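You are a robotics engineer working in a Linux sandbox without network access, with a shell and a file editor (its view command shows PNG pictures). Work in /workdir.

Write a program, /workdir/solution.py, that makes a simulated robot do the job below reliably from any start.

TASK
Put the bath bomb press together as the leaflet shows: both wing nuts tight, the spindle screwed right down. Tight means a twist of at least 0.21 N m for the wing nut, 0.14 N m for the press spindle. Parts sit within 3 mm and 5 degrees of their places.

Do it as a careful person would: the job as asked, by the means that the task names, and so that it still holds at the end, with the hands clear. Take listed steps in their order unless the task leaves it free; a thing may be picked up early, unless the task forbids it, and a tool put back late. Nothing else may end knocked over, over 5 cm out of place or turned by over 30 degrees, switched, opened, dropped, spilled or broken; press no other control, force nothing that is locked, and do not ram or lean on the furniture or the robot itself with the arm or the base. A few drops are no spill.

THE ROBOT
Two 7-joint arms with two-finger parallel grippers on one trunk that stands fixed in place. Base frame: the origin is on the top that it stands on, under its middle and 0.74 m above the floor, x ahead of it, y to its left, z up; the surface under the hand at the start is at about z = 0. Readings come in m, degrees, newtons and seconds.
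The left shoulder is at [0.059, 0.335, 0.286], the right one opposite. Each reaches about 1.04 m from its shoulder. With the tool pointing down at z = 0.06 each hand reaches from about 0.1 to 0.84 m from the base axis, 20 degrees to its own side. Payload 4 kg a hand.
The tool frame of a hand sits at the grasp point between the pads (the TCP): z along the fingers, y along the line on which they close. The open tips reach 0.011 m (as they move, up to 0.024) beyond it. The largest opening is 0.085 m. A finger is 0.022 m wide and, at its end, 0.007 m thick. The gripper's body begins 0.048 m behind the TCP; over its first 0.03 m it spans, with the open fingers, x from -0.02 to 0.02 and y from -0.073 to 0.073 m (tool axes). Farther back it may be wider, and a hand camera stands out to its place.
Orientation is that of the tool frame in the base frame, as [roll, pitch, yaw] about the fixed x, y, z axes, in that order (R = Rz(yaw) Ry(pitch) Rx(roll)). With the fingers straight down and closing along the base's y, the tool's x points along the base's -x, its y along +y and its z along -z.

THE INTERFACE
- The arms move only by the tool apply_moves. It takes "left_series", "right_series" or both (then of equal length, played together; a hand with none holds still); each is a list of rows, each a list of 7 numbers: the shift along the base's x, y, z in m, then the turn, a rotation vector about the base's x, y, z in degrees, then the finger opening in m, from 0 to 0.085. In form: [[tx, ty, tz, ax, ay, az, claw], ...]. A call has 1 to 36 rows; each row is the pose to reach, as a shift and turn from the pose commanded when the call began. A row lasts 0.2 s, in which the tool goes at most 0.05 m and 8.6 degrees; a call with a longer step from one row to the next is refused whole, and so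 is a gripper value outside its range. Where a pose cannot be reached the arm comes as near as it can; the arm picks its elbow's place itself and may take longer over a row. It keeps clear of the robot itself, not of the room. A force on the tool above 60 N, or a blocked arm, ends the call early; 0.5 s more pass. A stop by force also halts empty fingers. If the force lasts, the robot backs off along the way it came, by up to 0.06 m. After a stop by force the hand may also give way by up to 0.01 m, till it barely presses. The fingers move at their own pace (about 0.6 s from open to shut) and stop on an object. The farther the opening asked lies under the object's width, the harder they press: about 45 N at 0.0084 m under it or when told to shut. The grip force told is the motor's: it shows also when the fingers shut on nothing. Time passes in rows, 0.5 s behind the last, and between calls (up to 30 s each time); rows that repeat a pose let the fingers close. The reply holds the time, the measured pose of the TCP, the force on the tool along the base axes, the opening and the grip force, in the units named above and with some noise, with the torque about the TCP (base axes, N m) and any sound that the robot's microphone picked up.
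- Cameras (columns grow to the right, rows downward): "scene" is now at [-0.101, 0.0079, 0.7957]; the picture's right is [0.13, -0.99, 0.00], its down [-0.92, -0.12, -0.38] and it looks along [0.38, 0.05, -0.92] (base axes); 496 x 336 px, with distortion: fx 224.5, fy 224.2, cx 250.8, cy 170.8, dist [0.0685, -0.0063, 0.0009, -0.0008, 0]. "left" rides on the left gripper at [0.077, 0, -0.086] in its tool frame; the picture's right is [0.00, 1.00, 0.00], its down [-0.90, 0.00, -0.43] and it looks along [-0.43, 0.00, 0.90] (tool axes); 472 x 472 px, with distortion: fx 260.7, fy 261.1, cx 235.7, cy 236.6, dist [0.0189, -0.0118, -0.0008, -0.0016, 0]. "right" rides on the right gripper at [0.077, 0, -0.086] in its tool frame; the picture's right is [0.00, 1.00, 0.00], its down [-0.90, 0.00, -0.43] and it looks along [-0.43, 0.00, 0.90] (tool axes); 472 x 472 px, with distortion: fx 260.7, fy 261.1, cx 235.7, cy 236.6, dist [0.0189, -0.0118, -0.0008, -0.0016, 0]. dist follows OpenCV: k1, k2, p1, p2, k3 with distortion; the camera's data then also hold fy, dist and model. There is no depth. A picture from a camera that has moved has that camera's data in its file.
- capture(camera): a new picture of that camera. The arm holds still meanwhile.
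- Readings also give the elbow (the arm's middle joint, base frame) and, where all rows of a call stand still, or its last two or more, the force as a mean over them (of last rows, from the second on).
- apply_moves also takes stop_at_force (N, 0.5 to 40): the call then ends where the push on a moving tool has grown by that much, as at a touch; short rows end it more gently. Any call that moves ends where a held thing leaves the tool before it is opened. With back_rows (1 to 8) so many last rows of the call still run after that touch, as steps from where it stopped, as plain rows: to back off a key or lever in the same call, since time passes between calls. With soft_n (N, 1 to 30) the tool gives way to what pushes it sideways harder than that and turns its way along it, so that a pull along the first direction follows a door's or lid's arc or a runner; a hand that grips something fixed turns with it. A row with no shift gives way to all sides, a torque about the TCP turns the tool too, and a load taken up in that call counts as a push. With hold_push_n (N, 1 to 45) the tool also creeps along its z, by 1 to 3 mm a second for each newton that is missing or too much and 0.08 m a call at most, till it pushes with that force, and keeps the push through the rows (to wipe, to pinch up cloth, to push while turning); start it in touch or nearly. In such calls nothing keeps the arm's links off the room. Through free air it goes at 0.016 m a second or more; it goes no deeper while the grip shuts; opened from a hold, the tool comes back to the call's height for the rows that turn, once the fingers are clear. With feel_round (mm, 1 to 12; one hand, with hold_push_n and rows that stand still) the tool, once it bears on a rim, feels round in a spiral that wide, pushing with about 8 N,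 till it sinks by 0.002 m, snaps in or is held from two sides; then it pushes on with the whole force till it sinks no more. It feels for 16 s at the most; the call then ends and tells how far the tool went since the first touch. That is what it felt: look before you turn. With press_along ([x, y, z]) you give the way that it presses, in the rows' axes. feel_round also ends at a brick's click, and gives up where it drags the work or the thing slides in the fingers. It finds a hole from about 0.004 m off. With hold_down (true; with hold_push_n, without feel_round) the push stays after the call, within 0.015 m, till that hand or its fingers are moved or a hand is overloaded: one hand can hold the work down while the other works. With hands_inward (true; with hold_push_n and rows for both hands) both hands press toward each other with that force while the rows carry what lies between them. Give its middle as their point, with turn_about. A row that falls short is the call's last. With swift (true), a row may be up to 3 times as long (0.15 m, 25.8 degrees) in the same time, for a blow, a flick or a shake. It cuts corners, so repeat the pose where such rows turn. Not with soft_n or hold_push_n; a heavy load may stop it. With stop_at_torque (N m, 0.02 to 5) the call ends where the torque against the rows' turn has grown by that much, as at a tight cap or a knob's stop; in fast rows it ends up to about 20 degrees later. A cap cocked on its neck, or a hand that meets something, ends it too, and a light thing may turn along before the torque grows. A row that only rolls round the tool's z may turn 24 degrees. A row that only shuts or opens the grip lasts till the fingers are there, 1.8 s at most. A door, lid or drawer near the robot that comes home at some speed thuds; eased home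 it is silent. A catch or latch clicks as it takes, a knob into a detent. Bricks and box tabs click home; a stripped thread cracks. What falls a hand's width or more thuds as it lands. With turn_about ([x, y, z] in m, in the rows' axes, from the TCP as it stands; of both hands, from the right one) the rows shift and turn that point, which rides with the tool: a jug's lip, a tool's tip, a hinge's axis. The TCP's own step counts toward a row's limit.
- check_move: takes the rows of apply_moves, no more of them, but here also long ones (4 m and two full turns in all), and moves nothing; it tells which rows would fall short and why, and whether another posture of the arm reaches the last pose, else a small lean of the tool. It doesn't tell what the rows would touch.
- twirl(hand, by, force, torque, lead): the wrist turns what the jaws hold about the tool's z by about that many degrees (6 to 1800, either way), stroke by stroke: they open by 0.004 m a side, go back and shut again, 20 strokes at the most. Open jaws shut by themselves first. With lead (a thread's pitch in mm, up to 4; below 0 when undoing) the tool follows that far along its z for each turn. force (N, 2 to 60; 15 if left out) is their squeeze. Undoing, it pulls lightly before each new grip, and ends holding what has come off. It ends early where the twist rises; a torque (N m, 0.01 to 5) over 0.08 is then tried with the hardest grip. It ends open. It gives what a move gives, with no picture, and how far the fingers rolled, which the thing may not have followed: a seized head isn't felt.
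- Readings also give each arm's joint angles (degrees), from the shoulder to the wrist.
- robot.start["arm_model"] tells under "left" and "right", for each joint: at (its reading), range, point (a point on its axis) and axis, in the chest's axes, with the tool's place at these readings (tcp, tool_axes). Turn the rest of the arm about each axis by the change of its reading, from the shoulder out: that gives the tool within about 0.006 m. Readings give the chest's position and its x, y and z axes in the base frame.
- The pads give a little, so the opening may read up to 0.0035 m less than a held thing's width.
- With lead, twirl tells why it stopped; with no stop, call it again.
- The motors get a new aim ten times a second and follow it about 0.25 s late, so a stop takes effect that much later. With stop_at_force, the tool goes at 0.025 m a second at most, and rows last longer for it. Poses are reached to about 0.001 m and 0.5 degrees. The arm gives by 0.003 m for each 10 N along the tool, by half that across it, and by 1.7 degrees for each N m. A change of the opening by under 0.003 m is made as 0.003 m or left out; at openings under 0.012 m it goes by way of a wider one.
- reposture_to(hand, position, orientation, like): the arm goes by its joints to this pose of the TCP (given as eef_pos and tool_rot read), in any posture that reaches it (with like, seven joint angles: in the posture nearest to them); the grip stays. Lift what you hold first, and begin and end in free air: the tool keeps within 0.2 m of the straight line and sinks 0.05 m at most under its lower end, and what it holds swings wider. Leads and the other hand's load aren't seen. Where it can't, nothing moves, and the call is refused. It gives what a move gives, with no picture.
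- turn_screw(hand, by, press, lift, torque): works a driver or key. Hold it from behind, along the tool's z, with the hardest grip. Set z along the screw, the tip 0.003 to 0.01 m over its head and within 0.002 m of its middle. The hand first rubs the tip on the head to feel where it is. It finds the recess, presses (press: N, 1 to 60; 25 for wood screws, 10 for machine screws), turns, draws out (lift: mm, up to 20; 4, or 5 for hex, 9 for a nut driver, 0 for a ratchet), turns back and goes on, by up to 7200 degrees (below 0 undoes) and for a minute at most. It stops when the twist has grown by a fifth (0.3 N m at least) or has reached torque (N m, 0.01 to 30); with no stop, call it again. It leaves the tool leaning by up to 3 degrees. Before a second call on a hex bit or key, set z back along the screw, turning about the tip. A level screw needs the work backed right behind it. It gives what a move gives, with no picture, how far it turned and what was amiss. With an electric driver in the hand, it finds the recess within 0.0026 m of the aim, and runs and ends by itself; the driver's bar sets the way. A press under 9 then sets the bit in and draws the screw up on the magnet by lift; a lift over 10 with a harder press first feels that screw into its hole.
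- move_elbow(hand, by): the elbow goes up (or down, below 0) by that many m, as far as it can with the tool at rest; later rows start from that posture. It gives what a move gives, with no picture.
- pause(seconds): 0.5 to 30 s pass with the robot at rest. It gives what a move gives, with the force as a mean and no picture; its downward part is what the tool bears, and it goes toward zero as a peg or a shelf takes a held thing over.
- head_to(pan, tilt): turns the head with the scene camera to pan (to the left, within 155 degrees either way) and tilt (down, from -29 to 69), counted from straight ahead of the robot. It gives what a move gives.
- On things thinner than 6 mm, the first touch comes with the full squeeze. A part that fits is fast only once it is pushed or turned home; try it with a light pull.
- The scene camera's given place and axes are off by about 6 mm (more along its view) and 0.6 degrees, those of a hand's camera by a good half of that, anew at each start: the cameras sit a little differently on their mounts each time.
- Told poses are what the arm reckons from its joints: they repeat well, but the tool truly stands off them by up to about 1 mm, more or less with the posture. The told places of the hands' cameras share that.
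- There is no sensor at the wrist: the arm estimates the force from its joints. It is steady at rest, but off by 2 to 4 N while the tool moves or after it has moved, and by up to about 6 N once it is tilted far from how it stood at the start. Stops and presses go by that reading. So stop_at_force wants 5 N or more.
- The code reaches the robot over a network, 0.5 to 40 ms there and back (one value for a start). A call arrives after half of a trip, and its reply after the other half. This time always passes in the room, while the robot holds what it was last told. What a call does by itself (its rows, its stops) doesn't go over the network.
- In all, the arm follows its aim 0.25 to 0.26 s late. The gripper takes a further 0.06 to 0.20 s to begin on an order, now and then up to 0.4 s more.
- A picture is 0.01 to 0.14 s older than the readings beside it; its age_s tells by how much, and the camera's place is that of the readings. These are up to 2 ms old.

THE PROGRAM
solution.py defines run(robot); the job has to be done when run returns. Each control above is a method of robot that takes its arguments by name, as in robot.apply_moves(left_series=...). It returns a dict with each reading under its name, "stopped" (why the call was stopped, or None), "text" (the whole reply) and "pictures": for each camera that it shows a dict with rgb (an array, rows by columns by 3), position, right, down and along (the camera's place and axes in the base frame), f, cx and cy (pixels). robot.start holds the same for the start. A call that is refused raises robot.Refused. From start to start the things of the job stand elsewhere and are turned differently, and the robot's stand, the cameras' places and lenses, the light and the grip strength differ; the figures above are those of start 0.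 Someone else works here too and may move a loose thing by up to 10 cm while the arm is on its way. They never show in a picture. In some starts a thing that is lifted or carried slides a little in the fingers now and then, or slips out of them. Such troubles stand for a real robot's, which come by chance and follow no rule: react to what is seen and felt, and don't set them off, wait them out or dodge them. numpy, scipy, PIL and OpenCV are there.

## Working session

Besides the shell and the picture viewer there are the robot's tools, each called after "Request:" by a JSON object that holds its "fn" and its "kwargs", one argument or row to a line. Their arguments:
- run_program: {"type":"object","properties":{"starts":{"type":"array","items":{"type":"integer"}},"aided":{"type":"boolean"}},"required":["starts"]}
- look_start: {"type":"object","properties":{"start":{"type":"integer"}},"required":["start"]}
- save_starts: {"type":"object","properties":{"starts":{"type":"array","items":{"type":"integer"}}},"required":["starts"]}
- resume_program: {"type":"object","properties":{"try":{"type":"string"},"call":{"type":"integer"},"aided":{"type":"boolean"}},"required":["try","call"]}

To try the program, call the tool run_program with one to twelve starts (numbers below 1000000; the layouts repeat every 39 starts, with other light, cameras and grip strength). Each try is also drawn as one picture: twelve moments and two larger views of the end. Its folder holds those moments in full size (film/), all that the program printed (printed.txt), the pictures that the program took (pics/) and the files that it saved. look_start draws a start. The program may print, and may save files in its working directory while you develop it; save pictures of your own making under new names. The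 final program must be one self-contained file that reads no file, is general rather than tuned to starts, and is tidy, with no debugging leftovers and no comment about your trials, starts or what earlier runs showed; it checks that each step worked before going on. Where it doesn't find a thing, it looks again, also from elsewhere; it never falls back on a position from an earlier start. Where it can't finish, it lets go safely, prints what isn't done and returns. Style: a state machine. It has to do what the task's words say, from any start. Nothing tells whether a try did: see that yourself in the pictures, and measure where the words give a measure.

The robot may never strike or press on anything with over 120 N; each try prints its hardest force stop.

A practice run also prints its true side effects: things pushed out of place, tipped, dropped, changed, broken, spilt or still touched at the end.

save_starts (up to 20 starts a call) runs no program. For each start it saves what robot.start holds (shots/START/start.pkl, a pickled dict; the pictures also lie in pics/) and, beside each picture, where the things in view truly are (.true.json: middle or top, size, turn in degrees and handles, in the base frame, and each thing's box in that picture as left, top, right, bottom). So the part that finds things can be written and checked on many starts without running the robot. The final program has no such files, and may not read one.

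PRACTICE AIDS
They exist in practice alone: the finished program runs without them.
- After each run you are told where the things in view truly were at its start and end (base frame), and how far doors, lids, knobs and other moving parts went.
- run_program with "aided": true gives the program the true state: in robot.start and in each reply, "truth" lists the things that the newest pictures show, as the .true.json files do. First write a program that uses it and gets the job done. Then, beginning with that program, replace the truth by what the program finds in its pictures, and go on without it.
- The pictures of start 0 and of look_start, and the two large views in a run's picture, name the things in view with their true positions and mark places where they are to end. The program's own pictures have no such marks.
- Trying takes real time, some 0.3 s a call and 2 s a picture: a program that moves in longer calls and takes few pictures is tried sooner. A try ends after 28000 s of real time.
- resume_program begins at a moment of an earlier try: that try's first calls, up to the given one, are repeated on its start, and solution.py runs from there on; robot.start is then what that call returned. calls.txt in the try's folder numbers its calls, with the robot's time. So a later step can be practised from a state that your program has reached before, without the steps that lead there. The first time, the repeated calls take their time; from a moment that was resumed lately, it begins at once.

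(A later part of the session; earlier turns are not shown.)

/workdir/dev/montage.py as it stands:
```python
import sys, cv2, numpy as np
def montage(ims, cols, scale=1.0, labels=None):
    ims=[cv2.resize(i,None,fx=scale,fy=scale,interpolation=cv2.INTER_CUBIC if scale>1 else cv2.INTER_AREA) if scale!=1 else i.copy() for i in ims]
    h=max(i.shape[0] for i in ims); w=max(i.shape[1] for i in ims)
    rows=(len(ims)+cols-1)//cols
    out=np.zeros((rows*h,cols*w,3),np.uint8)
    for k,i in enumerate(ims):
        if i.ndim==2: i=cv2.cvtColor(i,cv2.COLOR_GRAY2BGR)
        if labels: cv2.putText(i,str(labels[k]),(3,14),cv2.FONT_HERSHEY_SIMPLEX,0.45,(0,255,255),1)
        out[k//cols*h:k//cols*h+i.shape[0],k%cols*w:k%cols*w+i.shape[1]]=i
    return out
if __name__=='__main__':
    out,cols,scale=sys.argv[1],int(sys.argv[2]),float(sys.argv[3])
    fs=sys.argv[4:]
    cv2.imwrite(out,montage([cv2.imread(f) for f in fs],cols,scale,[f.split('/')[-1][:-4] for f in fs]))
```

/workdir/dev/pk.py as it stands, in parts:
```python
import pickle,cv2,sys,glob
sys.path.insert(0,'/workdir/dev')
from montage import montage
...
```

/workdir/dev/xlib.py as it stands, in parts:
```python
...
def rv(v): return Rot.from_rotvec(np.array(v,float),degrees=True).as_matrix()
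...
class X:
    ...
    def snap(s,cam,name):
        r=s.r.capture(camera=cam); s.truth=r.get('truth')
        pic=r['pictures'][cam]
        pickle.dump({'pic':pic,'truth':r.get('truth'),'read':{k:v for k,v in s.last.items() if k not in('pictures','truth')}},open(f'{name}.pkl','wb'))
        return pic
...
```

View /tmp/m.png

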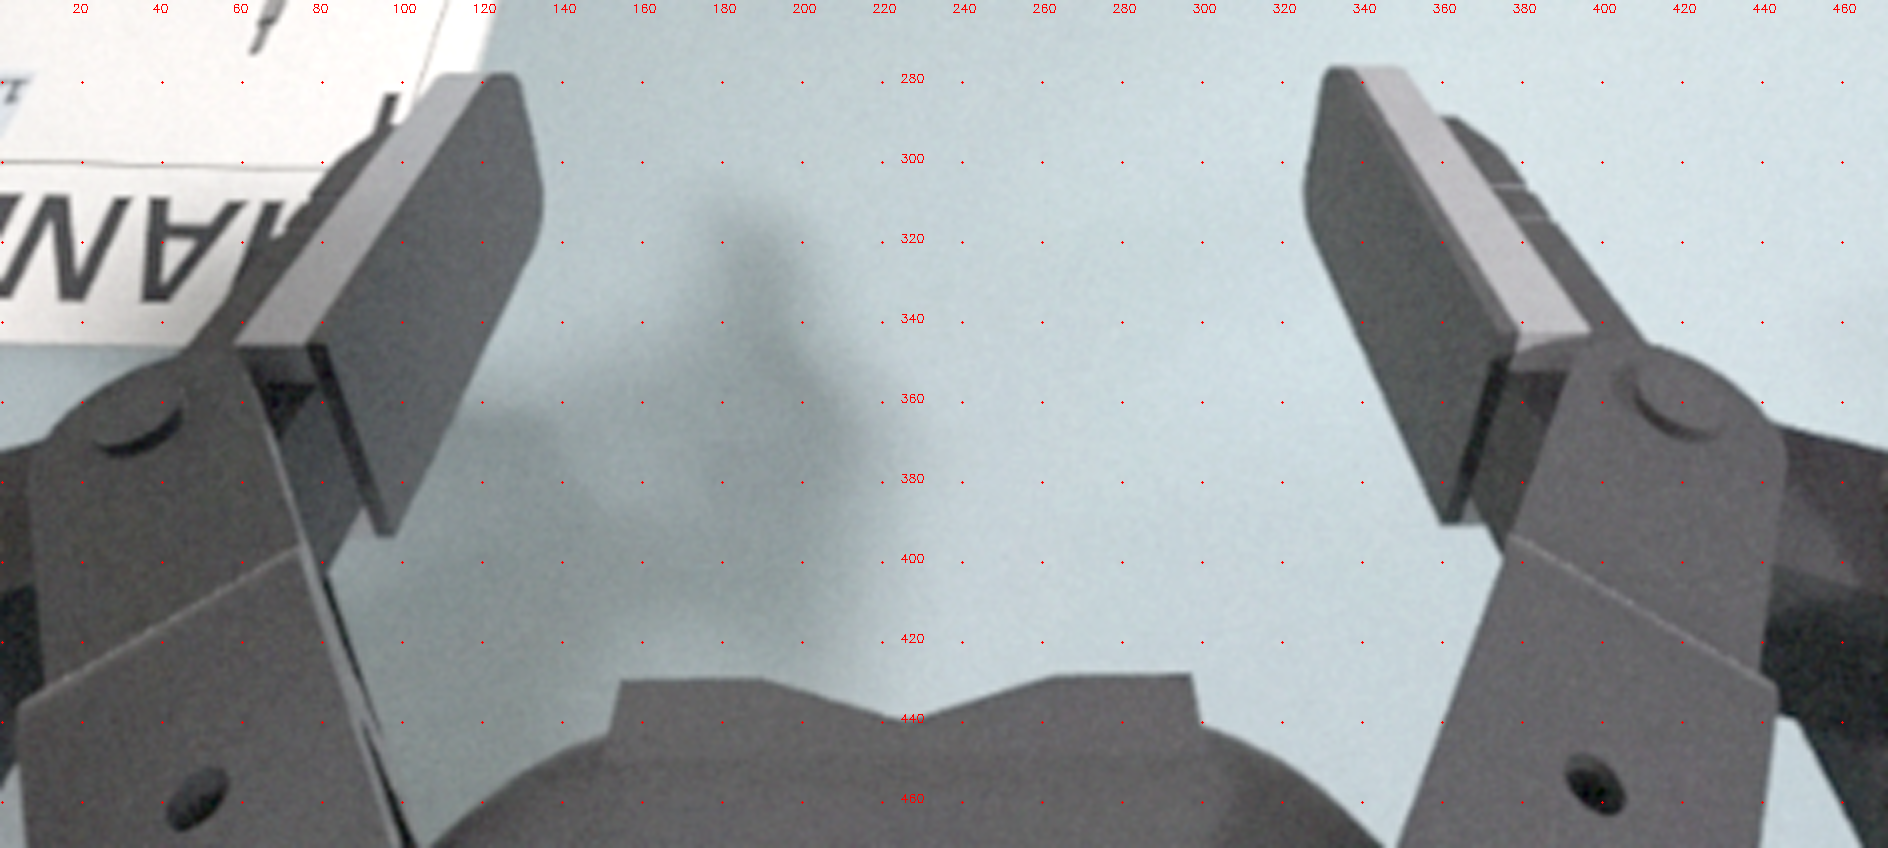

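```bash
cd /workdir; cat > dev/fingers.py <<'EOF'
import pickle,cv2,sys,glob,numpy as np
sys.path.insert(0,'/workdir/dev')
from xlib import *
from montage import montage
from scipy.optimize import least_squares
from scipy.sparse import lil_matrix
np.set_printoptions(precision=2,suppress=True,linewidth=200)
a=np.arcsin(0.43)
C0=np.array([[0,1,0],[-np.cos(a),0,-np.sin(a)],[-np.sin(a),0,np.cos(a)]]); P0=np.array([77.,0,-86.5])
K=(260.7,261.1,235.7,236.6); D=[0.0189,-0.0118,-0.0008,-0.0016]
def proj(P,x):
    q=((P-P0)@C0.T-x[:3])@rv(x[3:]).T
    u,v=q[...,0]/q[...,2],q[...,1]/q[...,2]; r=u*u+v*v; g=1+D[0]*r+D[1]*r*r
    return np.stack([K[0]*(u*g+2*D[2]*u*v+D[3]*(r+2*u*u))+K[2],K[1]*(v*g+D[2]*(r+2*v*v)+2*D[3]*u*v)+K[3]],-1)
def back(uv,x,ax,val):
    n=cv2.undistortPoints(np.array([[uv]],float),np.array([[K[0],0,K[2]],[0,K[1],K[3]],[0,0,1]]),np.array(D)).ravel()
    d=np.r_[n,1]@rv(x[3:])@C0; o=P0+x[:3]@C0
    return o+d*(val-o[ax])/d[ax]
def samples(S,n=8):
    t=(np.arange(n)+.5)/n
    P=S[:,None,0]+(S[:,None,1]-S[:,None,0])*t[None,:,None]; T=np.repeat((S[:,1]-S[:,0])[:,None],n,1)
    P=P.reshape(-1,3);T=T.reshape(-1,3);T=T/np.linalg.norm(T,axis=1,keepdims=True)
    m=np.array([1,-1,1])
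    return np.r_[P,P*m],np.r_[T,-T*m]
def normals(P,T,x):
    u=proj(P,x);t=proj(P+T*.2,x)-u;t/=np.linalg.norm(t,axis=-1,keepdims=True)
    return u,np.stack([t[...,1],-t[...,0]],-1)
def samp(im,u): return cv2.remap(im,u[...,0].astype(np.float32),u[...,1].astype(np.float32),cv2.INTER_LINEAR,borderMode=cv2.BORDER_REPLICATE)
def measure(g,u,n,rng):
    s=np.arange(-rng-1,rng+1.01,.25); t=np.c_[-n[:,1],n[:,0]]
    pr=sum(samp(g,u[:,None]+n[:,None]*s[None,:,None]+k*t[:,None]) for k in(-1,0,1))/3
    d=pr[:,8:]-pr[:,:-8]; s=s[4:-4]
    k=np.clip(d.argmax(1),2,len(s)-3); i=np.arange(len(u))
    a,b,c=d[i,k-2],d[i,k],d[i,k+2]
    off=s[k]+np.clip(.25*(a-c)/np.minimum(a-2*b+c,-1e-6),-.5,.5)
    ok=(b>8)&(u.min(1)>3)&(u.max(1)<468)&(abs(off)<rng-.5)
    return u+n*off[:,None],ok
def fit(g,S,x=None):
    P,T=samples(S)
    if x is None:
        G=np.stack(np.meshgrid(np.arange(-9,9.1,.75),np.arange(-9,9.1,.75),np.arange(-15,15.1,1.5),indexing='ij'),-1).reshape(-1,3)
        p,t=P[::2],T[::2]
        _,n=normals(p,t,np.zeros(6)); u=proj(p[None]-(G@C0)[:,None],np.zeros(6))
        L=cv2.GaussianBlur(np.log(g+10),(0,0),1.5)
        sc=np.clip(samp(L,u+2.5*n)-samp(L,u-2.5*n),-.5,.5).sum(1)
        x=np.r_[G[sc.argmax()],0,0,0]
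        rs=(5,3,2,2)
    else: rs=(2,2)
    for rng in rs:
        u,n=normals(P,T,x); m,ok=measure(g,u,n,rng)
        f=lambda x:np.r_[((proj(P,x)-m)*n).sum(1)[ok]/.3,x[3:]/.4]
        x=least_squares(f,x,loss='cauchy').x
    r=((proj(P,x)-m)*n).sum(1)
    return x,m,n,ok,r
if __name__=='__main__':
    x5=np.array([2.3,0.6,7.0,0,0,0])
    # picture segments on the right half, dark side to the right of the direction
    seg=[((325.7,303),(329.3,283),1,42.6),((357,385),(329,323),1,42.6),((333,276.3),(347,276.1),0,10.),
         ((265,428.4),(295,428),0,9),((231,438.7),(258,429.8),0,9),((297.7,430),(299.2,439),0,9),
         ((303,442.5),(317,448),0,12),((319,449),(331,457),0,14),((333,458.5),(342,467),0,14),
         ((351,465),(373.5,403),0,-13),((394,322),(407,340),0,7),((416,346),(428,351.5),0,19),((430,353),(440,362),0,19)]
    S=np.array([[back(a,x5,ax,v),back(b,x5,ax,v)] for a,b,ax,v in seg]); print(S.reshape(-1,6))
    G=[];names=[]
    for f in sorted(glob.glob('/workdir/shots/*/start.pkl')):
        s=pickle.load(open(f,'rb'))
        for h in('left','right'):
            G.append(cv2.GaussianBlur(s['pictures'][h]['rgb'].astype(np.float32).mean(2),(0,0),.6));names.append(f.split('/')[-2]+h[0])
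    S0=S.copy();Xs=[None]*len(G)
    for it in range(4):
        F=[fit(g,S,x if it>1 else None) for g,x in zip(G,Xs)]
        X=np.array([f[0] for f in F]); R=np.array([np.where(f[3],f[4],np.nan) for f in F])
        good=(np.abs(np.nan_to_num(R,nan=9))<.6).mean(1); print(it,'inl',np.percentile(good,[0,10,50]),'mean',X.mean(0),'sd',X.std(0))
        print(np.nanmedian(np.abs(R).reshape(len(G),2,-1,8),axis=(0,1,3)))
        use=[i for i in range(len(G)) if good[i]>.5]
        def f(z):
            S=z[:S0.size].reshape(S0.shape); X=z[S0.size:].reshape(-1,6); P,T=samples(S)
            out=[np.r_[np.where(F[i][3]&(abs(F[i][4])<(3 if it<2 else 1)),((proj(P,x)-F[i][1])*F[i][2]).sum(1),0)/.3,x/[2.5,2.5,4,.35,.35,.35]] for i,x in zip(use,X)]
            T0=S0[:,1]-S0[:,0];T0/=np.linalg.norm(T0,axis=1,keepdims=True)
            pri=np.r_[(S-S0).ravel()/8,((S-S0)*T0[:,None]).sum(2).ravel()/.1,(S[:2,:,1].ravel()-42.6)/.02,(S[0,0,2]-S[0,1,2])/.05,(S[1,0,0]-S[1,1,0])/.05]
            return np.r_[np.concatenate(out),pri]
        z=np.r_[S.ravel(),X[use].ravel()]; nr=len(f(z)); per=len(S)*16+6
        sp=lil_matrix((nr,len(z)),dtype=int)
        for j in range(len(use)):
            sp[j*per:(j+1)*per,S0.size+6*j:S0.size+6*j+6]=1
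            for k in range(len(S)):
                for side in(0,1): sp[j*per+side*len(S)*8+k*8:j*per+side*len(S)*8+k*8+8,k*6:k*6+6]=1
        sp[len(use)*per:,:S0.size]=1
        from scipy.optimize._numdiff import approx_derivative, group_columns
        import scipy.sparse as ss, scipy.sparse.linalg as sl
        sp=sp.tocsc();gr=group_columns(sp)
        for k in range(6):
            r=f(z);J=approx_derivative(f,z,method='2-point',abs_step=1e-5,sparsity=(sp,gr))
            w=np.ones(nr); idx=np.array([j*per+np.arange(per-6) for j in range(len(use))]).ravel(); w[idx]=1/(1+r[idx]**2)
            z=z-sl.spsolve((J.T@ss.diags(w)@J).tocsc(),J.T@(w*r))
        S=z[:S0.size].reshape(S0.shape); X[use]=z[S0.size:].reshape(-1,6); Xs=list(X)
    print(S.reshape(-1,6)); print([(n,round(g,2)) for n,g in zip(names,good) if g<.6]); print(X[:10]); print(np.abs(X).max(0))
    pickle.dump(S,open('/workdir/dev/fingerS.pkl','wb'))
EOF
time python3 dev/fingers.py
```

```text
[[ -3.58  42.6   12.27   7.15  42.6   12.38]
 [ -8.28  42.6  -23.19  -8.65  42.6    5.32]
 [ 10.    44.02  13.24  10.    50.07  13.4 ]
 [  9.     8.96 -45.65   9.    15.75 -45.58]
 [  9.     1.33 -47.69   9.     7.36 -45.93]
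 [  9.    16.27 -45.99   9.    16.22 -47.77]
 [ 12.    16.22 -49.93  12.    18.83 -50.91]
 [ 14.    18.64 -52.04  14.    20.55 -53.37]
 [ 14.    20.86 -53.61  14.    22.09 -54.94]
 [-13.    33.69 -42.93 -13.    47.73 -26.16]
 [  7.    57.85 -10.5    7.    57.66 -18.5 ]
 [ 19.    48.82 -31.65  19.    50.78 -33.36]
 [ 19.    50.98 -33.82  19.    51.65 -36.44]]
0 inl [0.41 0.52 0.6 ] mean [ 0.04 -2.56  0.37  0.16 -0.08 -0.02] sd [2.37 2.04 4.17 0.7  0.23 0.24]
[0.2  0.24 0.14 0.18 0.57 0.2  0.38 0.3  0.41 0.35 0.18 0.22 0.39]
1 inl [0.59 0.74 0.81] mean [ 0.03  0.02 -0.29 -0.09 -0.09 -0.02] sd [2.02 1.81 4.11 0.22 0.21 0.19]
[0.11 0.12 0.15 0.1  0.08 0.91 0.22 0.18 0.14 0.33 0.12 0.18 0.29]
2 inl [0.57 0.73 0.8 ] mean [ 0.04 -0.06 -0.13  0.03 -0.09 -0.02] sd [2.05 1.87 4.14 0.22 0.21 0.19]
[0.11 0.11 0.13 0.1  0.06 0.54 0.1  0.09 0.09 0.38 0.09 0.12 0.22]
3 inl [0.57 0.72 0.79] mean [ 0.04 -0.05 -0.02  0.01 -0.09 -0.02] sd [2.05 1.87 4.14 0.22 0.21 0.19]
[0.11 0.11 0.13 0.1  0.06 1.28 0.11 0.09 0.09 0.38 0.09 0.11 0.14]
[[ -3.56  42.6   10.71   7.16  42.6   10.71]
 [-10.59  42.59 -23.22 -10.56  42.61   5.3 ]
 [ 10.26  44.14   8.64  10.23  50.19   8.77]
 [ 10.41   8.99 -48.67  10.3   15.78 -48.63]
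 [ 10.47   2.08 -50.27  10.41   8.14 -48.61]
 [  6.43  16.53 -45.99   8.59  15.99 -47.77]
 [  8.09  16.18 -50.02   8.27  18.74 -51.16]
 [  8.14  19.15 -51.3    8.4   21.   -52.71]
 [  8.52  21.35 -53.15   8.31  22.72 -54.36]
 [ -2.24  34.2  -43.36  -2.22  48.46 -26.77]
 [  7.42  55.85 -10.45   7.46  55.9  -18.46]
 [ 11.5   52.4  -27.57  12.78  53.59 -30.16]
 [ 12.74  55.33 -32.7   11.18  57.32 -34.98]]
[('28l', np.float64(0.58)), ('28r', np.float64(0.57))]
[[-2.3   0.98  4.01  0.02 -0.02  0.04]
 [ 1.25  1.81 -2.32 -0.23 -0.6   0.13]
 [ 0.98 -5.18 -4.12 -0.17 -0.05  0.31]
 [-0.81  0.8   3.29  0.43 -0.25  0.19]
 [-2.36  0.15  4.1  -0.35  0.05 -0.19]
 [-5.17 -0.09 -4.78 -0.29 -0.2  -0.13]
 [ 0.41  0.54 -2.92  0.1  -0.29 -0.53]
 [ 4.3  -3.39 -5.21 -0.01 -0.4  -0.14]
 [ 2.32  0.94 -2.65 -0.04 -0.33  0.21]
 [ 0.34 -0.74 -0.95  0.29  0.27  0.07]]
[5.25 5.18 8.58 0.47 0.6  0.64]
real	0m35.723s
user	0m33.124s
sys	0m4.004s
```

```bash
mkdir -p /workdir/src; cd /workdir
cat > src/10_geometry.py <<'EOF'
# ---------------------------------------------------------------- geometry
# Lengths are in mm, angles in degrees; a pose is a 4 x 4 matrix.

X, Y, Z = np.eye(3)


def unit(v):
    return v / np.maximum(np.linalg.norm(v, axis=-1, keepdims=True), 1e-9)


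def turn(vector):
    return Rotation.from_rotvec(np.asarray(vector, float), degrees=True).as_matrix()


def turn_of(matrix):
    return Rotation.from_matrix(matrix).as_rotvec(degrees=True)


def pose(place=(0, 0, 0), axes=None):
    result = np.eye(4)
    result[:3, 3] = place
    if axes is not None:
        result[:3, :3] = axes
    return result


def spun(vector):
    return pose(axes=turn(vector))


def inverse(p):
    return pose(-p[:3, :3].T @ p[:3, 3], p[:3, :3].T)


def carry(p, points):
    return np.asarray(points, float) @ p[:3, :3].T + p[:3, 3]


def shifted(p, shift):
    return pose(p[:3, 3] + shift, p[:3, :3])


def apart(a, b):
    """Distance and angle between two poses."""
    return (np.linalg.norm(a[:3, 3] - b[:3, 3]),
            np.linalg.norm(turn_of(a[:3, :3] @ b[:3, :3].T)))


def between(a, b, share):
    return pose(a[:3, 3] + share * (b[:3, 3] - a[:3, 3]),
                turn(share * turn_of(b[:3, :3] @ a[:3, :3].T)) @ a[:3, :3])


def line(a, b, step, angle=8.0):
    """Poses on the straight way from a (left out) to b."""
    distance, swing = apart(a, b)
    count = max(1, math.ceil(max(distance / step, swing / angle)))
    return [between(a, b, k / count) for k in range(1, count + 1)]


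def tilt_of(p):
    return math.degrees(math.acos(np.clip(p[2, 2], -1, 1)))


def yaw_of(p):
    return math.degrees(math.atan2(p[1, 0], p[0, 0]))


def wrap(angle, period=360.0):
    return (angle + period / 2) % period - period / 2


def swing_onto(a, b):
    """The least turn that takes direction a to direction b."""
    axis = np.cross(a, b)
    if np.linalg.norm(axis) < 1e-9 and a @ b < 0:
        return turn(180 * unit(np.cross(a, X if abs(a[0]) < 0.9 else Y)))
    return turn(unit(axis) * math.degrees(math.atan2(np.linalg.norm(axis), a @ b)))


def pointing_down(yaw):
    """Tool axes with the fingers straight down and the camera on the side of yaw."""
    return turn(Z * yaw) @ np.diag([1.0, -1.0, -1.0])


class Solid:
    """A box, or a cylinder about its z (a tube if it has a bore)."""

    def __init__(self, frame, half, is_round=False, bore=0.0):
        self.frame, self.half = frame, np.asarray(half, float)
        self.is_round, self.bore = is_round, bore

    def at(self, p):
        return Solid(p @ self.frame, self.half, self.is_round, self.bore)

    def local(self, points):
        return (points - self.frame[:3, 3]) @ self.frame[:3, :3]

    def distance(self, points):
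        q = self.local(points)
        if self.is_round:
            radius = np.hypot(q[..., 0], q[..., 1])
            radial = radius - self.half[0]
            if self.bore:
                radial = np.maximum(radial, self.bore - radius)
            q = np.stack([radial, np.abs(q[..., 2]) - self.half[2]], -1)
        else:
            q = np.abs(q) - self.half
        return np.linalg.norm(np.maximum(q, 0), axis=-1) + np.minimum(q.max(-1), 0)

    def hides(self, points, eye, slack=0.0):
        """Which of the points does the solid, shrunk by slack, hide from the eye?"""
        start = self.local(points)
        way = self.local(eye) - start
        way[np.abs(way) < 1e-9] = 1e-9
        half = np.maximum(self.half - slack, 0.01)
        flat = slice(2, 3) if self.is_round else slice(0, 3)
        ends = np.stack([(sign * half[flat] - start[:, flat]) / way[:, flat] for sign in (-1, 1)])
        enter, leave = np.maximum(ends.min(0).max(1), 0), np.minimum(ends.max(0).min(1), 1)
        if not self.is_round:
            return enter < leave
        a, b = (way[:, :2] ** 2).sum(1), (way[:, :2] * start[:, :2]).sum(1)

        def crossing(radius):
            root = np.sqrt(np.maximum(b * b - a * ((start[:, :2] ** 2).sum(1) - radius ** 2), 0))
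            return (-b - root) / a, (-b + root) / a

        first, last = crossing(half[0])
        enter, leave = np.maximum(enter, first), np.minimum(leave, last)
        if not self.bore:
            return enter < leave
        first, last = crossing(self.bore + slack)
        return (enter < leave) & ((enter < first) | (leave > last))

    def skin(self, spacing):
        """Points all over the surface."""
        def marks(h):
            return np.linspace(-h, h, max(2, math.ceil(2 * h / spacing) + 1))

        if self.is_round:
            radius, height = self.half[0], self.half[2]
            rings = [(radius, z) for z in marks(height)]
            rings += [(r, z) for r in np.arange(radius - spacing, self.bore, -spacing)
                      for z in (-height, height)]
            points = np.concatenate([circle(r, z, max(6, math.ceil(6.3 * r / spacing)))
                                     for r, z in rings])
        else:
            points = np.stack(np.meshgrid(*map(marks, self.half)), -1).reshape(-1, 3)
            points = points[(np.abs(points) >= self.half - 1e-6).any(1)]
        return carry(self.frame, points)


def circle(radius, z, count):
    angles = np.arange(count) * 2 * np.pi / count
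    return np.stack([radius * np.cos(angles), radius * np.sin(angles), np.full(count, z)], -1)


def box(xs, ys, zs):
    spans = np.array([xs, ys, zs], float)
    return Solid(pose(spans.mean(1)), np.abs(spans[:, 1] - spans[:, 0]) / 2)


def cylinder(radius, low, high, x=0.0, y=0.0, bore=0.0):
    return Solid(pose((x, y, (low + high) / 2)), (radius, radius, (high - low) / 2), True, bore)


def clearance(points, solids, limit=40.0):
    """The least distance from the points to the solids, up to a limit."""
    middle = (points.min(0) + points.max(0)) / 2
    reach = np.linalg.norm(points.max(0) - middle)
    for solid in solids:
        if solid.distance(middle) < reach + limit:
            limit = min(limit, solid.distance(points).min())
    return limit
EOF
cat > src/20_hand.py <<'EOF'
# ---------------------------------------------------------------- the robot's shape and reach

FULL_OPENING = 85.0


def tip_reach(opening):
    """How far the fingertips stand beyond the TCP."""
    return math.sqrt(57.0 ** 2 - (opening / 2 - 6) ** 2) - 32.8


def finger_solids(opening):
    inner, tip = opening / 2, tip_reach(opening)
    spans = [((-11, 11), (inner, inner + 7.5), (tip - 38, tip)),
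             ((-9, 9), (inner + 7, inner + 14), (tip - 40, tip - 7)),
             ((-20, 20), (max(inner - 1, 5), inner + 31), (tip - 55, tip - 37)),
             ((-20, 20), (8, 62 + opening / 7), (-92, tip - 52))]
    return [box(xs, side * np.array(ys), zs) for xs, ys, zs in spans for side in (-1, 1)]


BODY_SOLIDS = [box((-20, 20), (-22, 22), (-60, -48)), box((-30, 30), (-43, 43), (-102, -58)),
               cylinder(39, -150, -100), cylinder(46, -350, -150),
               box((62, 99), (-15, 15), (-116, -79)), box((36, 66), (-8, 8), (-124, -100)),
               box((36, 80), (-48, 48), (-162, -133)), box((-59, -36), (-19, 19), (-119, -80))]


@functools.lru_cache(maxsize=None)
def hand_skin(opening):
    """Surface points of the hand in the tool frame: of the pads, and of all the rest."""
    fingers = finger_solids(opening)
    return (np.concatenate([s.skin(4) for s in fingers[:4]]),
            np.concatenate([s.skin(9) for s in fingers[4:]] + [s.skin(13) for s in BODY_SOLIDS]))


def euler_zyz(r):
    """Angles about z, y and z, of the two sets the one whose last is nearer to 0."""
    first, last = math.atan2(r[1, 2], r[0, 2]), math.atan2(r[2, 1], -r[2, 0])
    angles = np.degrees([first, math.acos(np.clip(r[2, 2], -1, 1)), last])
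    return angles if abs(angles[2]) <= 90 else wrap(angles * [1, -1, 1] + [180, 0, 180])


class Chain:
    """An arm's kinematics: three joints at the shoulder, an elbow, three at the wrist."""

    def __init__(self, model, chest):
        self.points, self.axes = [], []
        moved = chest
        for point, axis, angle in zip(model["point"], model["axis"], model["at"]):
            point, axis = 1000 * np.array(point), unit(np.array(axis))
            self.points.append(carry(moved, point))
            self.axes.append(moved[:3, :3] @ axis)
            moved = moved @ pose(point) @ spun(-angle * axis) @ pose(-point)
        self.stretched = moved @ pose(1000 * np.array(model["tcp"]), np.array(model["tool_axes"]).T)
        self.limits = np.array(model["range"], float)
        self.signs = np.sign(np.sum(self.axes, axis=1))
        self.shoulder = np.array([*self.points[0][:2], self.points[1][2]])
        self.upper = self.points[3][2] - self.points[1][2]
        self.fore = self.points[5][2] - self.points[3][2]
        self.hand = self.stretched[2, 3] - self.points[5][2]

    def tool(self, joints):
        moved = np.eye(4)
        for point, axis, angle in zip(self.points, self.axes, joints):
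            moved = moved @ pose(point) @ spun(angle * axis) @ pose(-point)
        return moved @ self.stretched

    def solve(self, tool, swivel):
        """Joint angles and forearm ends, with the elbow swivelled from the top; or None."""
        wrist = tool[:3, 3] - self.hand * tool[:3, 2]
        span = np.linalg.norm(wrist - self.shoulder)
        along = (wrist - self.shoulder) / span
        foot = (self.upper ** 2 - self.fore ** 2 + span ** 2) / (2 * span)
        if foot >= self.upper:
            return None
        up = turn(along * swivel) @ unit(Z - along * along[2])
        elbow = self.shoulder + along * foot + up * math.sqrt(self.upper ** 2 - foot ** 2)
        upper, fore = unit(elbow - self.shoulder), unit(wrist - elbow)
        hinge = unit(np.cross(upper, fore))
        at_shoulder = np.stack([np.cross(hinge, upper), hinge, upper], 1)
        at_elbow = np.stack([np.cross(hinge, fore), hinge, fore], 1)
        at_wrist = at_elbow.T @ tool[:3, :3] @ self.stretched[:3, :3].T
        bend = math.degrees(math.acos(np.clip(upper @ fore, -1, 1)))
        joints = np.r_[euler_zyz(at_shoulder), bend, -euler_zyz(at_wrist.T)[::-1]]
        return joints * self.signs, elbow, wrist

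    def slack(self, joints):
        """Degrees left to the nearest end of a joint's range."""
        room = np.minimum(joints - self.limits[:, 0], self.limits[:, 1] - joints)
        return min(room.min(), joints[3] - 20)
EOF
cat > dev/build.py <<'EOF'
import sys,glob
parts=[open(f).read() for f in sorted(glob.glob('/workdir/src/*.py'))]
src='\n\n'.join(parts)
if len(sys.argv)>1:
    src+='\n\n'+open('/workdir/dev/devtools.py').read()
    for f in sys.argv[1:]:
        src+='\n\n'+(open(f).read() if f.endswith('.py') else f)
open('/workdir/solution.py','w').write(src)
EOF
cat > src/00_head.py <<'EOF'
"""Assembles the bath bomb press."""

import functools
import itertools
import math

import cv2
import numpy as np
from scipy.spatial.transform import Rotation
EOF
cat > dev/load.py <<'EOF'
import glob,sys,pickle,time
sys.path.insert(0,'/workdir/dev')
from montage import montage
for _f in sorted(glob.glob('/workdir/src/*.py')): exec(compile(open(_f).read(),_f,'exec'),globals())
np.set_printoptions(precision=2,suppress=True,linewidth=200)
EOF
cat > /tmp/t.py <<'EOF'
exec(open('/workdir/dev/load.py').read())
for i in (0,1,2,5):
  s=pickle.load(open(f'shots/{i}/start.pkl','rb'))
  for h in('left','right'):
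    c=Chain(s['arm_model'][h],pose(1000*np.array(s['chest position']),np.array(s['chest axes']).T))
    T=pose(1000*np.array(s[h+'_eef_pos']),Rotation.from_euler('xyz',s[h+'_tool_rot'],degrees=True).as_matrix())
    print(h,apart(c.tool(s[h+'_joint angles']),T),s[h+'_joint angles'])
    for sw in(-30,0,30):
        q=c.solve(T,sw)[0];print('   ',sw,q,np.round(apart(c.tool(q),T),1))
t=time.time()
for k in range(1000): c.solve(T,0)
print(time.time()-t,[len(a) for a in hand_skin(40)])
EOF
python3 /tmp/t.py | tail -14
```

```text
    30 [  22.47   33.68   50.85   79.19  -26.02   79.08 -151.6 ] [10.7  0. ]
right (np.float64(0.6754264666545188), np.float64(0.0916018731633595)) [34.7, 16.9, -9.7, 90.1, 3.1, 73.1, 135.2]
    -30 [ 84.22  26.56  63.82  90.43 -24.14  78.05 162.2 ] [13.1  0. ]
    0 [ 42.03  16.46  -0.    90.43   0.14  72.98 137.94] [1.4 0. ]
    30 [ -0.17  26.56 -63.82  90.43  24.38  78.16 113.7 ] [13.3  0. ]
left (np.float64(0.34348615242532793), np.float64(0.07924555332523307)) [26.2, 24.7, 48.1, 81.1, -18.4, 82.1, -158.3]
    -30 [-38.99  28.79 -56.87  79.9   23.95  83.85 162.98] [11.9  0. ]
    0 [  -4.51   20.72   -0.     79.9    -0.01   79.28 -175.49] [1.3 0. ]
    30 [  29.97   28.79   56.87   79.9   -23.97   83.86 -153.97] [11.8  0. ]
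right (np.float64(0.5600387979642824), np.float64(0.136456349235543)) [44.3, 17.7, 0.0, 76.0, 0.0, 86.4, 135.8]
    -30 [ 81.29  25.86  60.21  76.03 -22.25  90.39 156.09] [12.5  0. ]
    0 [ 44.42  17.65   0.    76.03  -0.    86.32 135.59] [1.4 0. ]
    30 [  7.55  25.86 -60.21  76.03  22.24  90.39 115.08] [12.5  0. ]
0.1149444580078125 [668, 1716]
```

```bash
cd /workdir; cat > src/50_arm.py <<'EOF'
# ---------------------------------------------------------------- moving an arm

SWIVELS = (0, 15, -15, 30, -30, 45, -45)
JOINT_SLACK = 7.0


class Setback(Exception):
    """A step did not go as it should; the state machine looks again and retries."""


def rows_of(poses, start, opening):
    return [[*((p[:3, 3] - start[:3, 3]) / 1000).tolist(),
             *turn_of(p[:3, :3] @ start[:3, :3].T).tolist(), opening / 1000] for p in poses]


class Arm:
    def __init__(self, rig, side):
        self.rig, self.side = rig, side
        start = rig.robot.start
        chest = pose(1000 * np.array(start["chest position"]), np.array(start["chest axes"]).T)
        self.chain = Chain(start["arm_model"][side], chest)
        self.opening = FULL_OPENING
        self.mount = np.eye(4)
        self.load = None

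    def reading(self, name):
        return np.array(self.rig.readings[f"{self.side}_{name}"], float)

    @property
    def pose(self):
        axes = Rotation.from_euler("xyz", self.reading("tool_rot"), degrees=True).as_matrix()
        return pose(1000 * self.reading("eef_pos"), axes)

    @property
    def joints(self):
        return self.reading("joint angles")

    @property
    def width(self):
        return 1000 * float(self.reading("gripper_width"))

    def play(self, poses, **options):
        """Goes through the poses, one a row; tells why it stopped, if it did."""
        start, aim = self.pose, self.pose
        while poses:
            count = 1
            while count < min(36, len(poses)) and apart(poses[count], aim)[1] < 170:
                count += 1
            rows = rows_of(poses[:count], aim, self.opening)
            stopped = self.rig.call("apply_moves", **{self.side + "_series": rows}, **options)
            if stopped:
                return stopped
            aim, poses = poses[count - 1], poses[count:]
        return None

    def move(self, goal, step=25.0, **options):
        return self.play(line(self.pose, goal, step), **options)

    def can_play(self, poses):
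        every = math.ceil(len(poses) / 36)
        rows = rows_of(poses[::-1][::every][::-1], self.pose, self.opening)
        try:
            reply = self.rig.robot.check_move(**{self.side + "_series": rows})
        except self.rig.robot.Refused:
            return False
        return "short" not in reply["text"]

    def gap(self, tool, solids, opening=None, load=None):
        """How near the hand, with the points of its load, comes to the solids."""
        skins = hand_skin(round(self.width if opening is None else opening))
        return min(clearance(carry(tool, points), solids)
                   for points in (*skins, *([] if load is None else [load])))

    def posture(self, tools, solids):
        """An elbow swivel at which all the poses are in reach, and the first one's joints."""
        for swivel in SWIVELS:
            found = []
            for tool in tools:
                solved = self.chain.solve(tool, swivel)
                if solved is None or self.chain.slack(solved[0]) < JOINT_SLACK:
                    break
                if found and np.abs(solved[0] - found[-1]).max() > 80:
                    break
                if clearance(np.linspace(solved[1], solved[2], 8), solids, 70) < 60:
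                    break
                found.append(solved[0])
            else:
                return swivel, found[0]
        return None

    def sweep(self, a, joints_a, b, joints_b):
        """Poses from a to b along which the joints turn evenly."""
        ends = [(p, self.chain.tool(q)) for p, q in ((a, joints_a), (b, joints_b))]
        errors = [pose(p[:3, 3] - m[:3, 3], p[:3, :3] @ m[:3, :3].T) for p, m in ends]
        way = []
        for share in np.linspace(0, 1, 13):
            model = self.chain.tool(joints_a + share * (joints_b - joints_a))
            error = between(*errors, share)
            place = model[:3, 3] + error[:3, 3]
            place[2] = a[2, 3] + share * (b[2, 3] - a[2, 3])
            way.append(pose(place, error[:3, :3] @ model[:3, :3]))
        return way

    def routes(self, goal, swivel, solids, load):
        """Clear ways to the goal, lowest first: up, across and down."""
        start = self.pose
        margin = min(20.0, self.gap(start, solids, load=load) - 1, self.gap(goal, solids, load=load) - 1)
        lowest = min(start[2, 3], goal[2, 3])
        for height in np.arange(lowest, 440, 30):
            a, b = (shifted(p, Z * max(0, height - p[2, 3])) for p in (start, goal))
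            solved = self.chain.solve(b, swivel)
            if solved is None or self.chain.slack(solved[0]) < 2:
                continue
            across = self.sweep(a, self.joints, b, solved[0])
            corners = [start, *across, goal]
            if all(self.gap(p, solids, load=load) >= margin
                   for pair in itertools.pairwise(corners) for p in line(*pair, 20.0)):
                yield corners, solved[0]

    def follow(self, corners, step):
        """The way through the corners as rows no longer than step."""
        fine = [p for pair in itertools.pairwise(corners) for p in line(*pair, step / 4, 2.0)]
        kept = [corners[0]]
        for here, after in zip(fine, fine[1:]):
            distance, swing = apart(after, kept[-1])
            if distance > step or swing > 8.0:
                kept.append(here)
        return [*kept[1:], corners[-1]]

    def repose(self, goal, joints):
        angles = Rotation.from_matrix(goal[:3, :3]).as_euler("xyz", degrees=True)
        try:
            self.rig.call("reposture_to", hand=self.side, position=(goal[:3, 3] / 1000).tolist(),
                          orientation=angles.tolist(), like=joints.tolist())
        except self.rig.robot.Refused:
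            return False
        return True

    def travel(self, goal, solids, then=(), load=None):
        """Goes round the solids to the goal, in a posture that also serves the poses after it."""
        planned = self.posture([goal, *then], solids)
        if planned is None:
            raise Setback(f"the {self.side} arm cannot reach its goal")
        swivel, joints = planned
        step = 40.0 if load is None else 28.0
        for corners, _ in itertools.islice(self.routes(goal, swivel, solids, load), 3):
            way = self.follow(corners, step)
            if self.can_play([*way, *then]):
                self.play(way)
                break
        else:
            self.detour(goal, swivel, solids, load)
        distance, swing = apart(self.pose, goal)
        if distance > 5 or swing > 3:
            raise Setback(f"the {self.side} arm did not arrive")

    def detour(self, goal, swivel, solids, load):
        """Changes the posture high above the work, then comes down to the goal."""
        print('    DETOUR', self.side, self.joints, self.chain.solve(goal, swivel)[0])
        for height in (340, 400, 300):
            a, b = (shifted(p, Z * max(0, height - p[2, 3])) for p in (self.pose, goal))
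            solved = self.chain.solve(b, swivel)
            if solved is not None:
                self.move(a)
                if self.repose(b, solved[0]):
                    self.move(goal)
                    return


class Rig:
    """The robot, with its newest readings."""

    def __init__(self, robot):
        self.robot, self.readings = robot, robot.start
        self.left, self.right = Arm(self, "left"), Arm(self, "right")

    def call(self, name, **arguments):
        self.readings = getattr(self.robot, name)(**arguments)
        return self.readings["stopped"]
EOF
cat > dev/devtools.py <<'EOF'
import pickle, time, os
np.set_printoptions(precision=2,suppress=True,linewidth=200)
class Recorder:
    """dev only: logs every reply; can replay the head of an earlier log"""
    def __init__(s, robot, replay=None, upto=0):
        s.robot=robot; s.Refused=robot.Refused; s.log=[]; s.n=0
        s.old=pickle.load(open(replay,'rb')) if replay else None; s.upto=upto
        s.start=s.old[0][2] if s.old else robot.start
        s.log.append(('start',{},s.start))
    def __getattr__(s,name):
        def f(**kw):
            s.n+=1
            if s.old and s.n<=s.upto:
                n,k,r=s.old[s.n]
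                assert n==name,('replay mismatch',s.n,n,name)
            else:
                try: r=getattr(s.robot,name)(**kw)
                except s.Refused as e: r=str(e); print('    REFUSED',name,r[:300])
            s.log.append((name,kw,r))
            if isinstance(r,str): raise s.Refused(r)
            return r
        return f
    def save(s): pickle.dump(s.log,open('log.pkl','wb'))
    def tag(s,t): s.log[-1][2]['tag']=t
def truth_solids(truth, skip=()):
    out=[box((-2000,2000),(-2000,2000),(-50,0)),cylinder(45,0,900),cylinder(55,0,340,60,330),cylinder(55,0,340,60,-330)]
    for t in truth:
        if t['name'] in skip: continue
        c=1000*np.array(t['centre']);h=500*np.array(t['size']);P=pose(c,turn(Z*t['yaw']))
        if t['name']=='leaflet': out.append(Solid(P@spun(X*-36),(210,5,165)))
        elif t['name']=='press base': out+=[s.at(shifted(P,-Z*84.5)) for s in (box((-95,95),(-55,55),(0,12)),cylinder(6,0,169,70),cylinder(6,0,169,-70))]
        elif t['tilt']>45: out.append(Solid(P,(h.max(),h.max(),500*(t['foot_top_z'][1]-t['foot_top_z'][0]))))
        else: out.append(Solid(P,h))
    return out
def find(truth,name): return [t for t in truth if t['name']==name]
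def look_pose(point,dist,yaw,tilt,roll=0,row=200):
    R=pointing_down(yaw)@turn(Y*tilt)@turn(X*roll)
    a=math.asin(.43)+math.atan((row-236.6)/261)
    d=np.array([-math.sin(a),0,math.cos(a)])
    return pose(point-R@(np.array([77,0,-86.5])+d*dist),R)
EOF
cat > dev/e4.py <<'EOF'
def run(robot):
    rec=Recorder(robot)
    try: go(rec)
    finally: rec.save()
def go(robot):
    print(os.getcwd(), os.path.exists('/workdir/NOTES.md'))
    rig=Rig(robot); truth=robot.start['truth']; W=truth_solids(truth)
    rng=np.random.default_rng(int(truth[0]['centre'][0]*1e4))
    t0=time.time()
    def tr(arm,T):
        pl=arm.posture([T],W)
        if pl is None or arm.gap(T,W)<12: return False
        try: arm.travel(T,W)
        except Setback as e: print(e); return False
        print(arm.side,pl[0],arm.joints,arm.joints-pl[1],(arm.pose-T)[:3,3],round(apart(arm.pose,T)[1],2),rig.readings['time_s'],round(time.time()-t0))
        return True
    def snap(arm,tag): robot.capture(camera=arm.side); robot.tag(tag)
    park={'left':pose((330,560,300),pointing_down(90)),'right':pose((330,-500,300),pointing_down(-90))}
    for a in (rig.left,rig.right): tr(a,park[a.side]); snap(a,'park')
    B=1000*np.array(find(truth,'press base')[0]['centre'])
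    for a in (rig.left,rig.right):
        n=0
        for yaw in np.arange(0,360,22.5):
            for k in range(10):
                T=look_pose(B*[1,1,.7],rng.uniform(210,300),yaw+rng.uniform(-10,10),rng.uniform(-35,25),rng.uniform(-15,15))
                if tr(a,T): snap(a,'base'); break
        tr(a,park[a.side])
EOF
python3 dev/build.py dev/e4.py
```

```text
(no output)
```

Request:
{"fn": "run_program", "kwargs": {
  "starts": [0],
  "aided": true
}}

```text
start 0: the program ran to its end; ended at 126 s after 122 calls; force stops 0; side effects: none; picture: runs/007_start0/film.png
truly, at the start (base frame, m): press base middle [0.265, 0.102, 0.085], turned 19.0 degrees; riser ring middle [0.291, 0.339, 0.015], turned 59.0 degrees; lower die middle [0.25, 0.457, 0.027], turned 96.0 degrees; mould sleeve middle [0.372, 0.287, 0.039], turned -89.0 degrees; upper die middle [0.432, 0.435, 0.028], turned 100.0 degrees; press platen middle [0.266, -0.181, 0.024], turned -97.0 degrees; cross bar middle [0.33, -0.188, 0.029], turned -97.0 degrees; return spring middle [0.37, 0.367, 0.059], turned -89.0 degrees; return spring middle [0.368, 0.442, 0.059], turned -89.0 degrees; press spindle middle [0.436, -0.291, 0.021], turned 153.0 degrees; wing nut middle [0.412, -0.035, 0.007], turned -96.0 degrees; wing nut middle [0.408, -0.109, 0.015], turned -112.0 degrees; leaflet middle [0.588, 0.098, 0.133], turned -99.0 degrees; bar and nut board middle [0.325, -0.188, 0.021], turned -97.0 degrees; die and spring board middle [0.325, 0.366, 0.018], turned -89.0 degrees
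truly, at the end (base frame, m): press base middle [0.265, 0.102, 0.085], turned 19.0 degrees; riser ring middle [0.291, 0.339, 0.015], turned 59.0 degrees; lower die middle [0.25, 0.457, 0.027], turned 96.0 degrees; mould sleeve middle [0.372, 0.287, 0.039], turned -89.0 degrees; upper die middle [0.432, 0.435, 0.028], turned 100.0 degrees; press platen middle [0.266, -0.181, 0.024], turned -97.0 degrees; cross bar middle [0.33, -0.188, 0.029], turned -97.0 degrees; return spring middle [0.37, 0.367, 0.059], turned -89.0 degrees; return spring middle [0.368, 0.442, 0.059], turned -89.0 degrees; press spindle middle [0.436, -0.291, 0.021], turned 153.0 degrees; wing nut middle [0.412, -0.035, 0.007], turned -96.0 degrees; wing nut middle [0.408, -0.109, 0.015], turned -112.0 degrees; die and spring board middle [0.325, 0.366, 0.018], turned -89.0 degrees; bar and nut board middle [0.325, -0.188, 0.021], turned -97.0 degrees
-17.21   3.72  21.85] [-0.7 -0.4  1.1] 0.42 74.4 148
right 0 [ 18.2  34.7 -32.   83.7  -8.2  70.2 -53.5] [-19.25   4.01 -32.    -0.9   17.15  -4.18 -14.61] [-0.37  0.39 -0.28] 0.21 78.5 154
right 0 [ 53.   17.1 -21.8 120.8  29.1  26.9 -81.4] [-18.04   1.51 -21.8   -0.63  14.76   2.55 -13.76] [ 0.15 -0.32  0.92] 0.17 80.5 158
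right 0 [ 29.3  33.4 -43.8  94.4  17.8  58.1 -25.2] [-28.32   6.84 -43.8   -0.55  26.93   0.65 -23.78] [0.47 0.14 0.11] 0.5 82.3 162
right 0 [ 30.2  46.5 -47.7  70.8  18.3  82.2  -2. ] [-22.94   8.58 -47.7   -1.49  30.22   1.49 -23.2 ] [-0.01 -0.2  -0.64] 0.31 83.6 165
right 0 [ 26.5  15.8 -56.8 110.3  31.1  48.1  -2.4] [-46.18   7.23 -56.8   -1.15  20.91   4.94 -19.53] [-0.61 -0.18  0.32] 0.46 85.4 169
right 0 [ 57.7  59.3 -39.4  45.9  33.8 107.5  32.1] [-12.7    5.59 -39.4   -2.08  26.97   6.13 -14.8 ] [-0.3   0.26 -1.2 ] 0.71 87.6 173
right 0 [ 24.8  45.4 -58.5  81.2  28.2  74.7  57. ] [-30.57  12.59 -58.5   -1.13  38.02   4.31 -31.37] [-0.07  0.1   1.34] 0.44 89.4 177
right 0 [ 55.3  44.6 -49.4  67.1  39.8  95.   48.9] [-23.29   8.58 -49.4   -1.44  28.02   9.77 -19.87] [ 1.16 -0.   -0.2 ] 0.18 90.7 180
right 0 [  9.5  51.3 -76.   81.5  30.1  78.1 103.4] [-36.07  21.6  -76.    -1.58  49.83   3.46 -42.11] [-0.55  0.06 -0.06] 0.26 93.1 185
right 0 [ 19.6  42.6 -75.4  95.8  45.1  70.1 101. ] [-43.15  21.13 -75.4   -1.47  47.49  14.66 -41.86] [-0.27  0.21  0.84] 0.28 94.7 188
right 15 [ -2.2  35.1 -91.1 120.4  55.4  49.1 106.9] [ -5.92  22.16 -24.6   -1.33  36.38  16.77 -34.59] [ 0.54 -0.91 -0.36] 0.11 96.0 191
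    DETOUR right [ -2.2  35.1 -91.1 120.4  55.4  49.1 106.9] [  54.83   19.47   -0.     94.08   -9.89   63.2  -156.03]
right 0 [  53.    19.4   -2.3   94.3   -9.    62.7 -156.5] [-1.83 -0.07 -2.3   0.22  0.89 -0.5  -0.47] [-0.19  0.48 -0.64] 0.32 113.8 228
right 0 [  68.9   30.7   -2.1   88.9    7.8   61.1 -162.7] [-1.6   0.07 -2.1  -0.06  0.98  0.13 -0.69] [-0.62 -0.29  0.11] 0.22 115.2 231
right 0 [ -5.4  15.8 -52.  131.4 -38.9  18.4 -79.3] [-44.14   6.53 -52.    -1.3   22.76 -11.08 -22.13] [ 1.   -0.29  0.46] 0.2 117.5 236
right 0 [  38.6   40.9  -25.4   72.     1.7   79.3 -113.5] [-13.43   2.72 -25.4   -0.72  14.93  -1.13 -11.36] [-0.33  0.41 -0.5 ] 0.29 119.7 240
right 0 [ 30.6  24.  -33.9 103.1   5.3  47.2 -97.2] [-24.66   3.82 -33.9   -0.85  19.11  -1.04 -17.68] [-0.47  0.11  0.59] 0.13 121.1 244
right 0 [-30.3   2.6   2.3 105.4  -0.1  72.  -57.6] [ 1.91 -0.09  2.3   0.19 -0.1  -0.11  0.18] [-0.3  0.2 -0.2] 0.32 125.5 251
```

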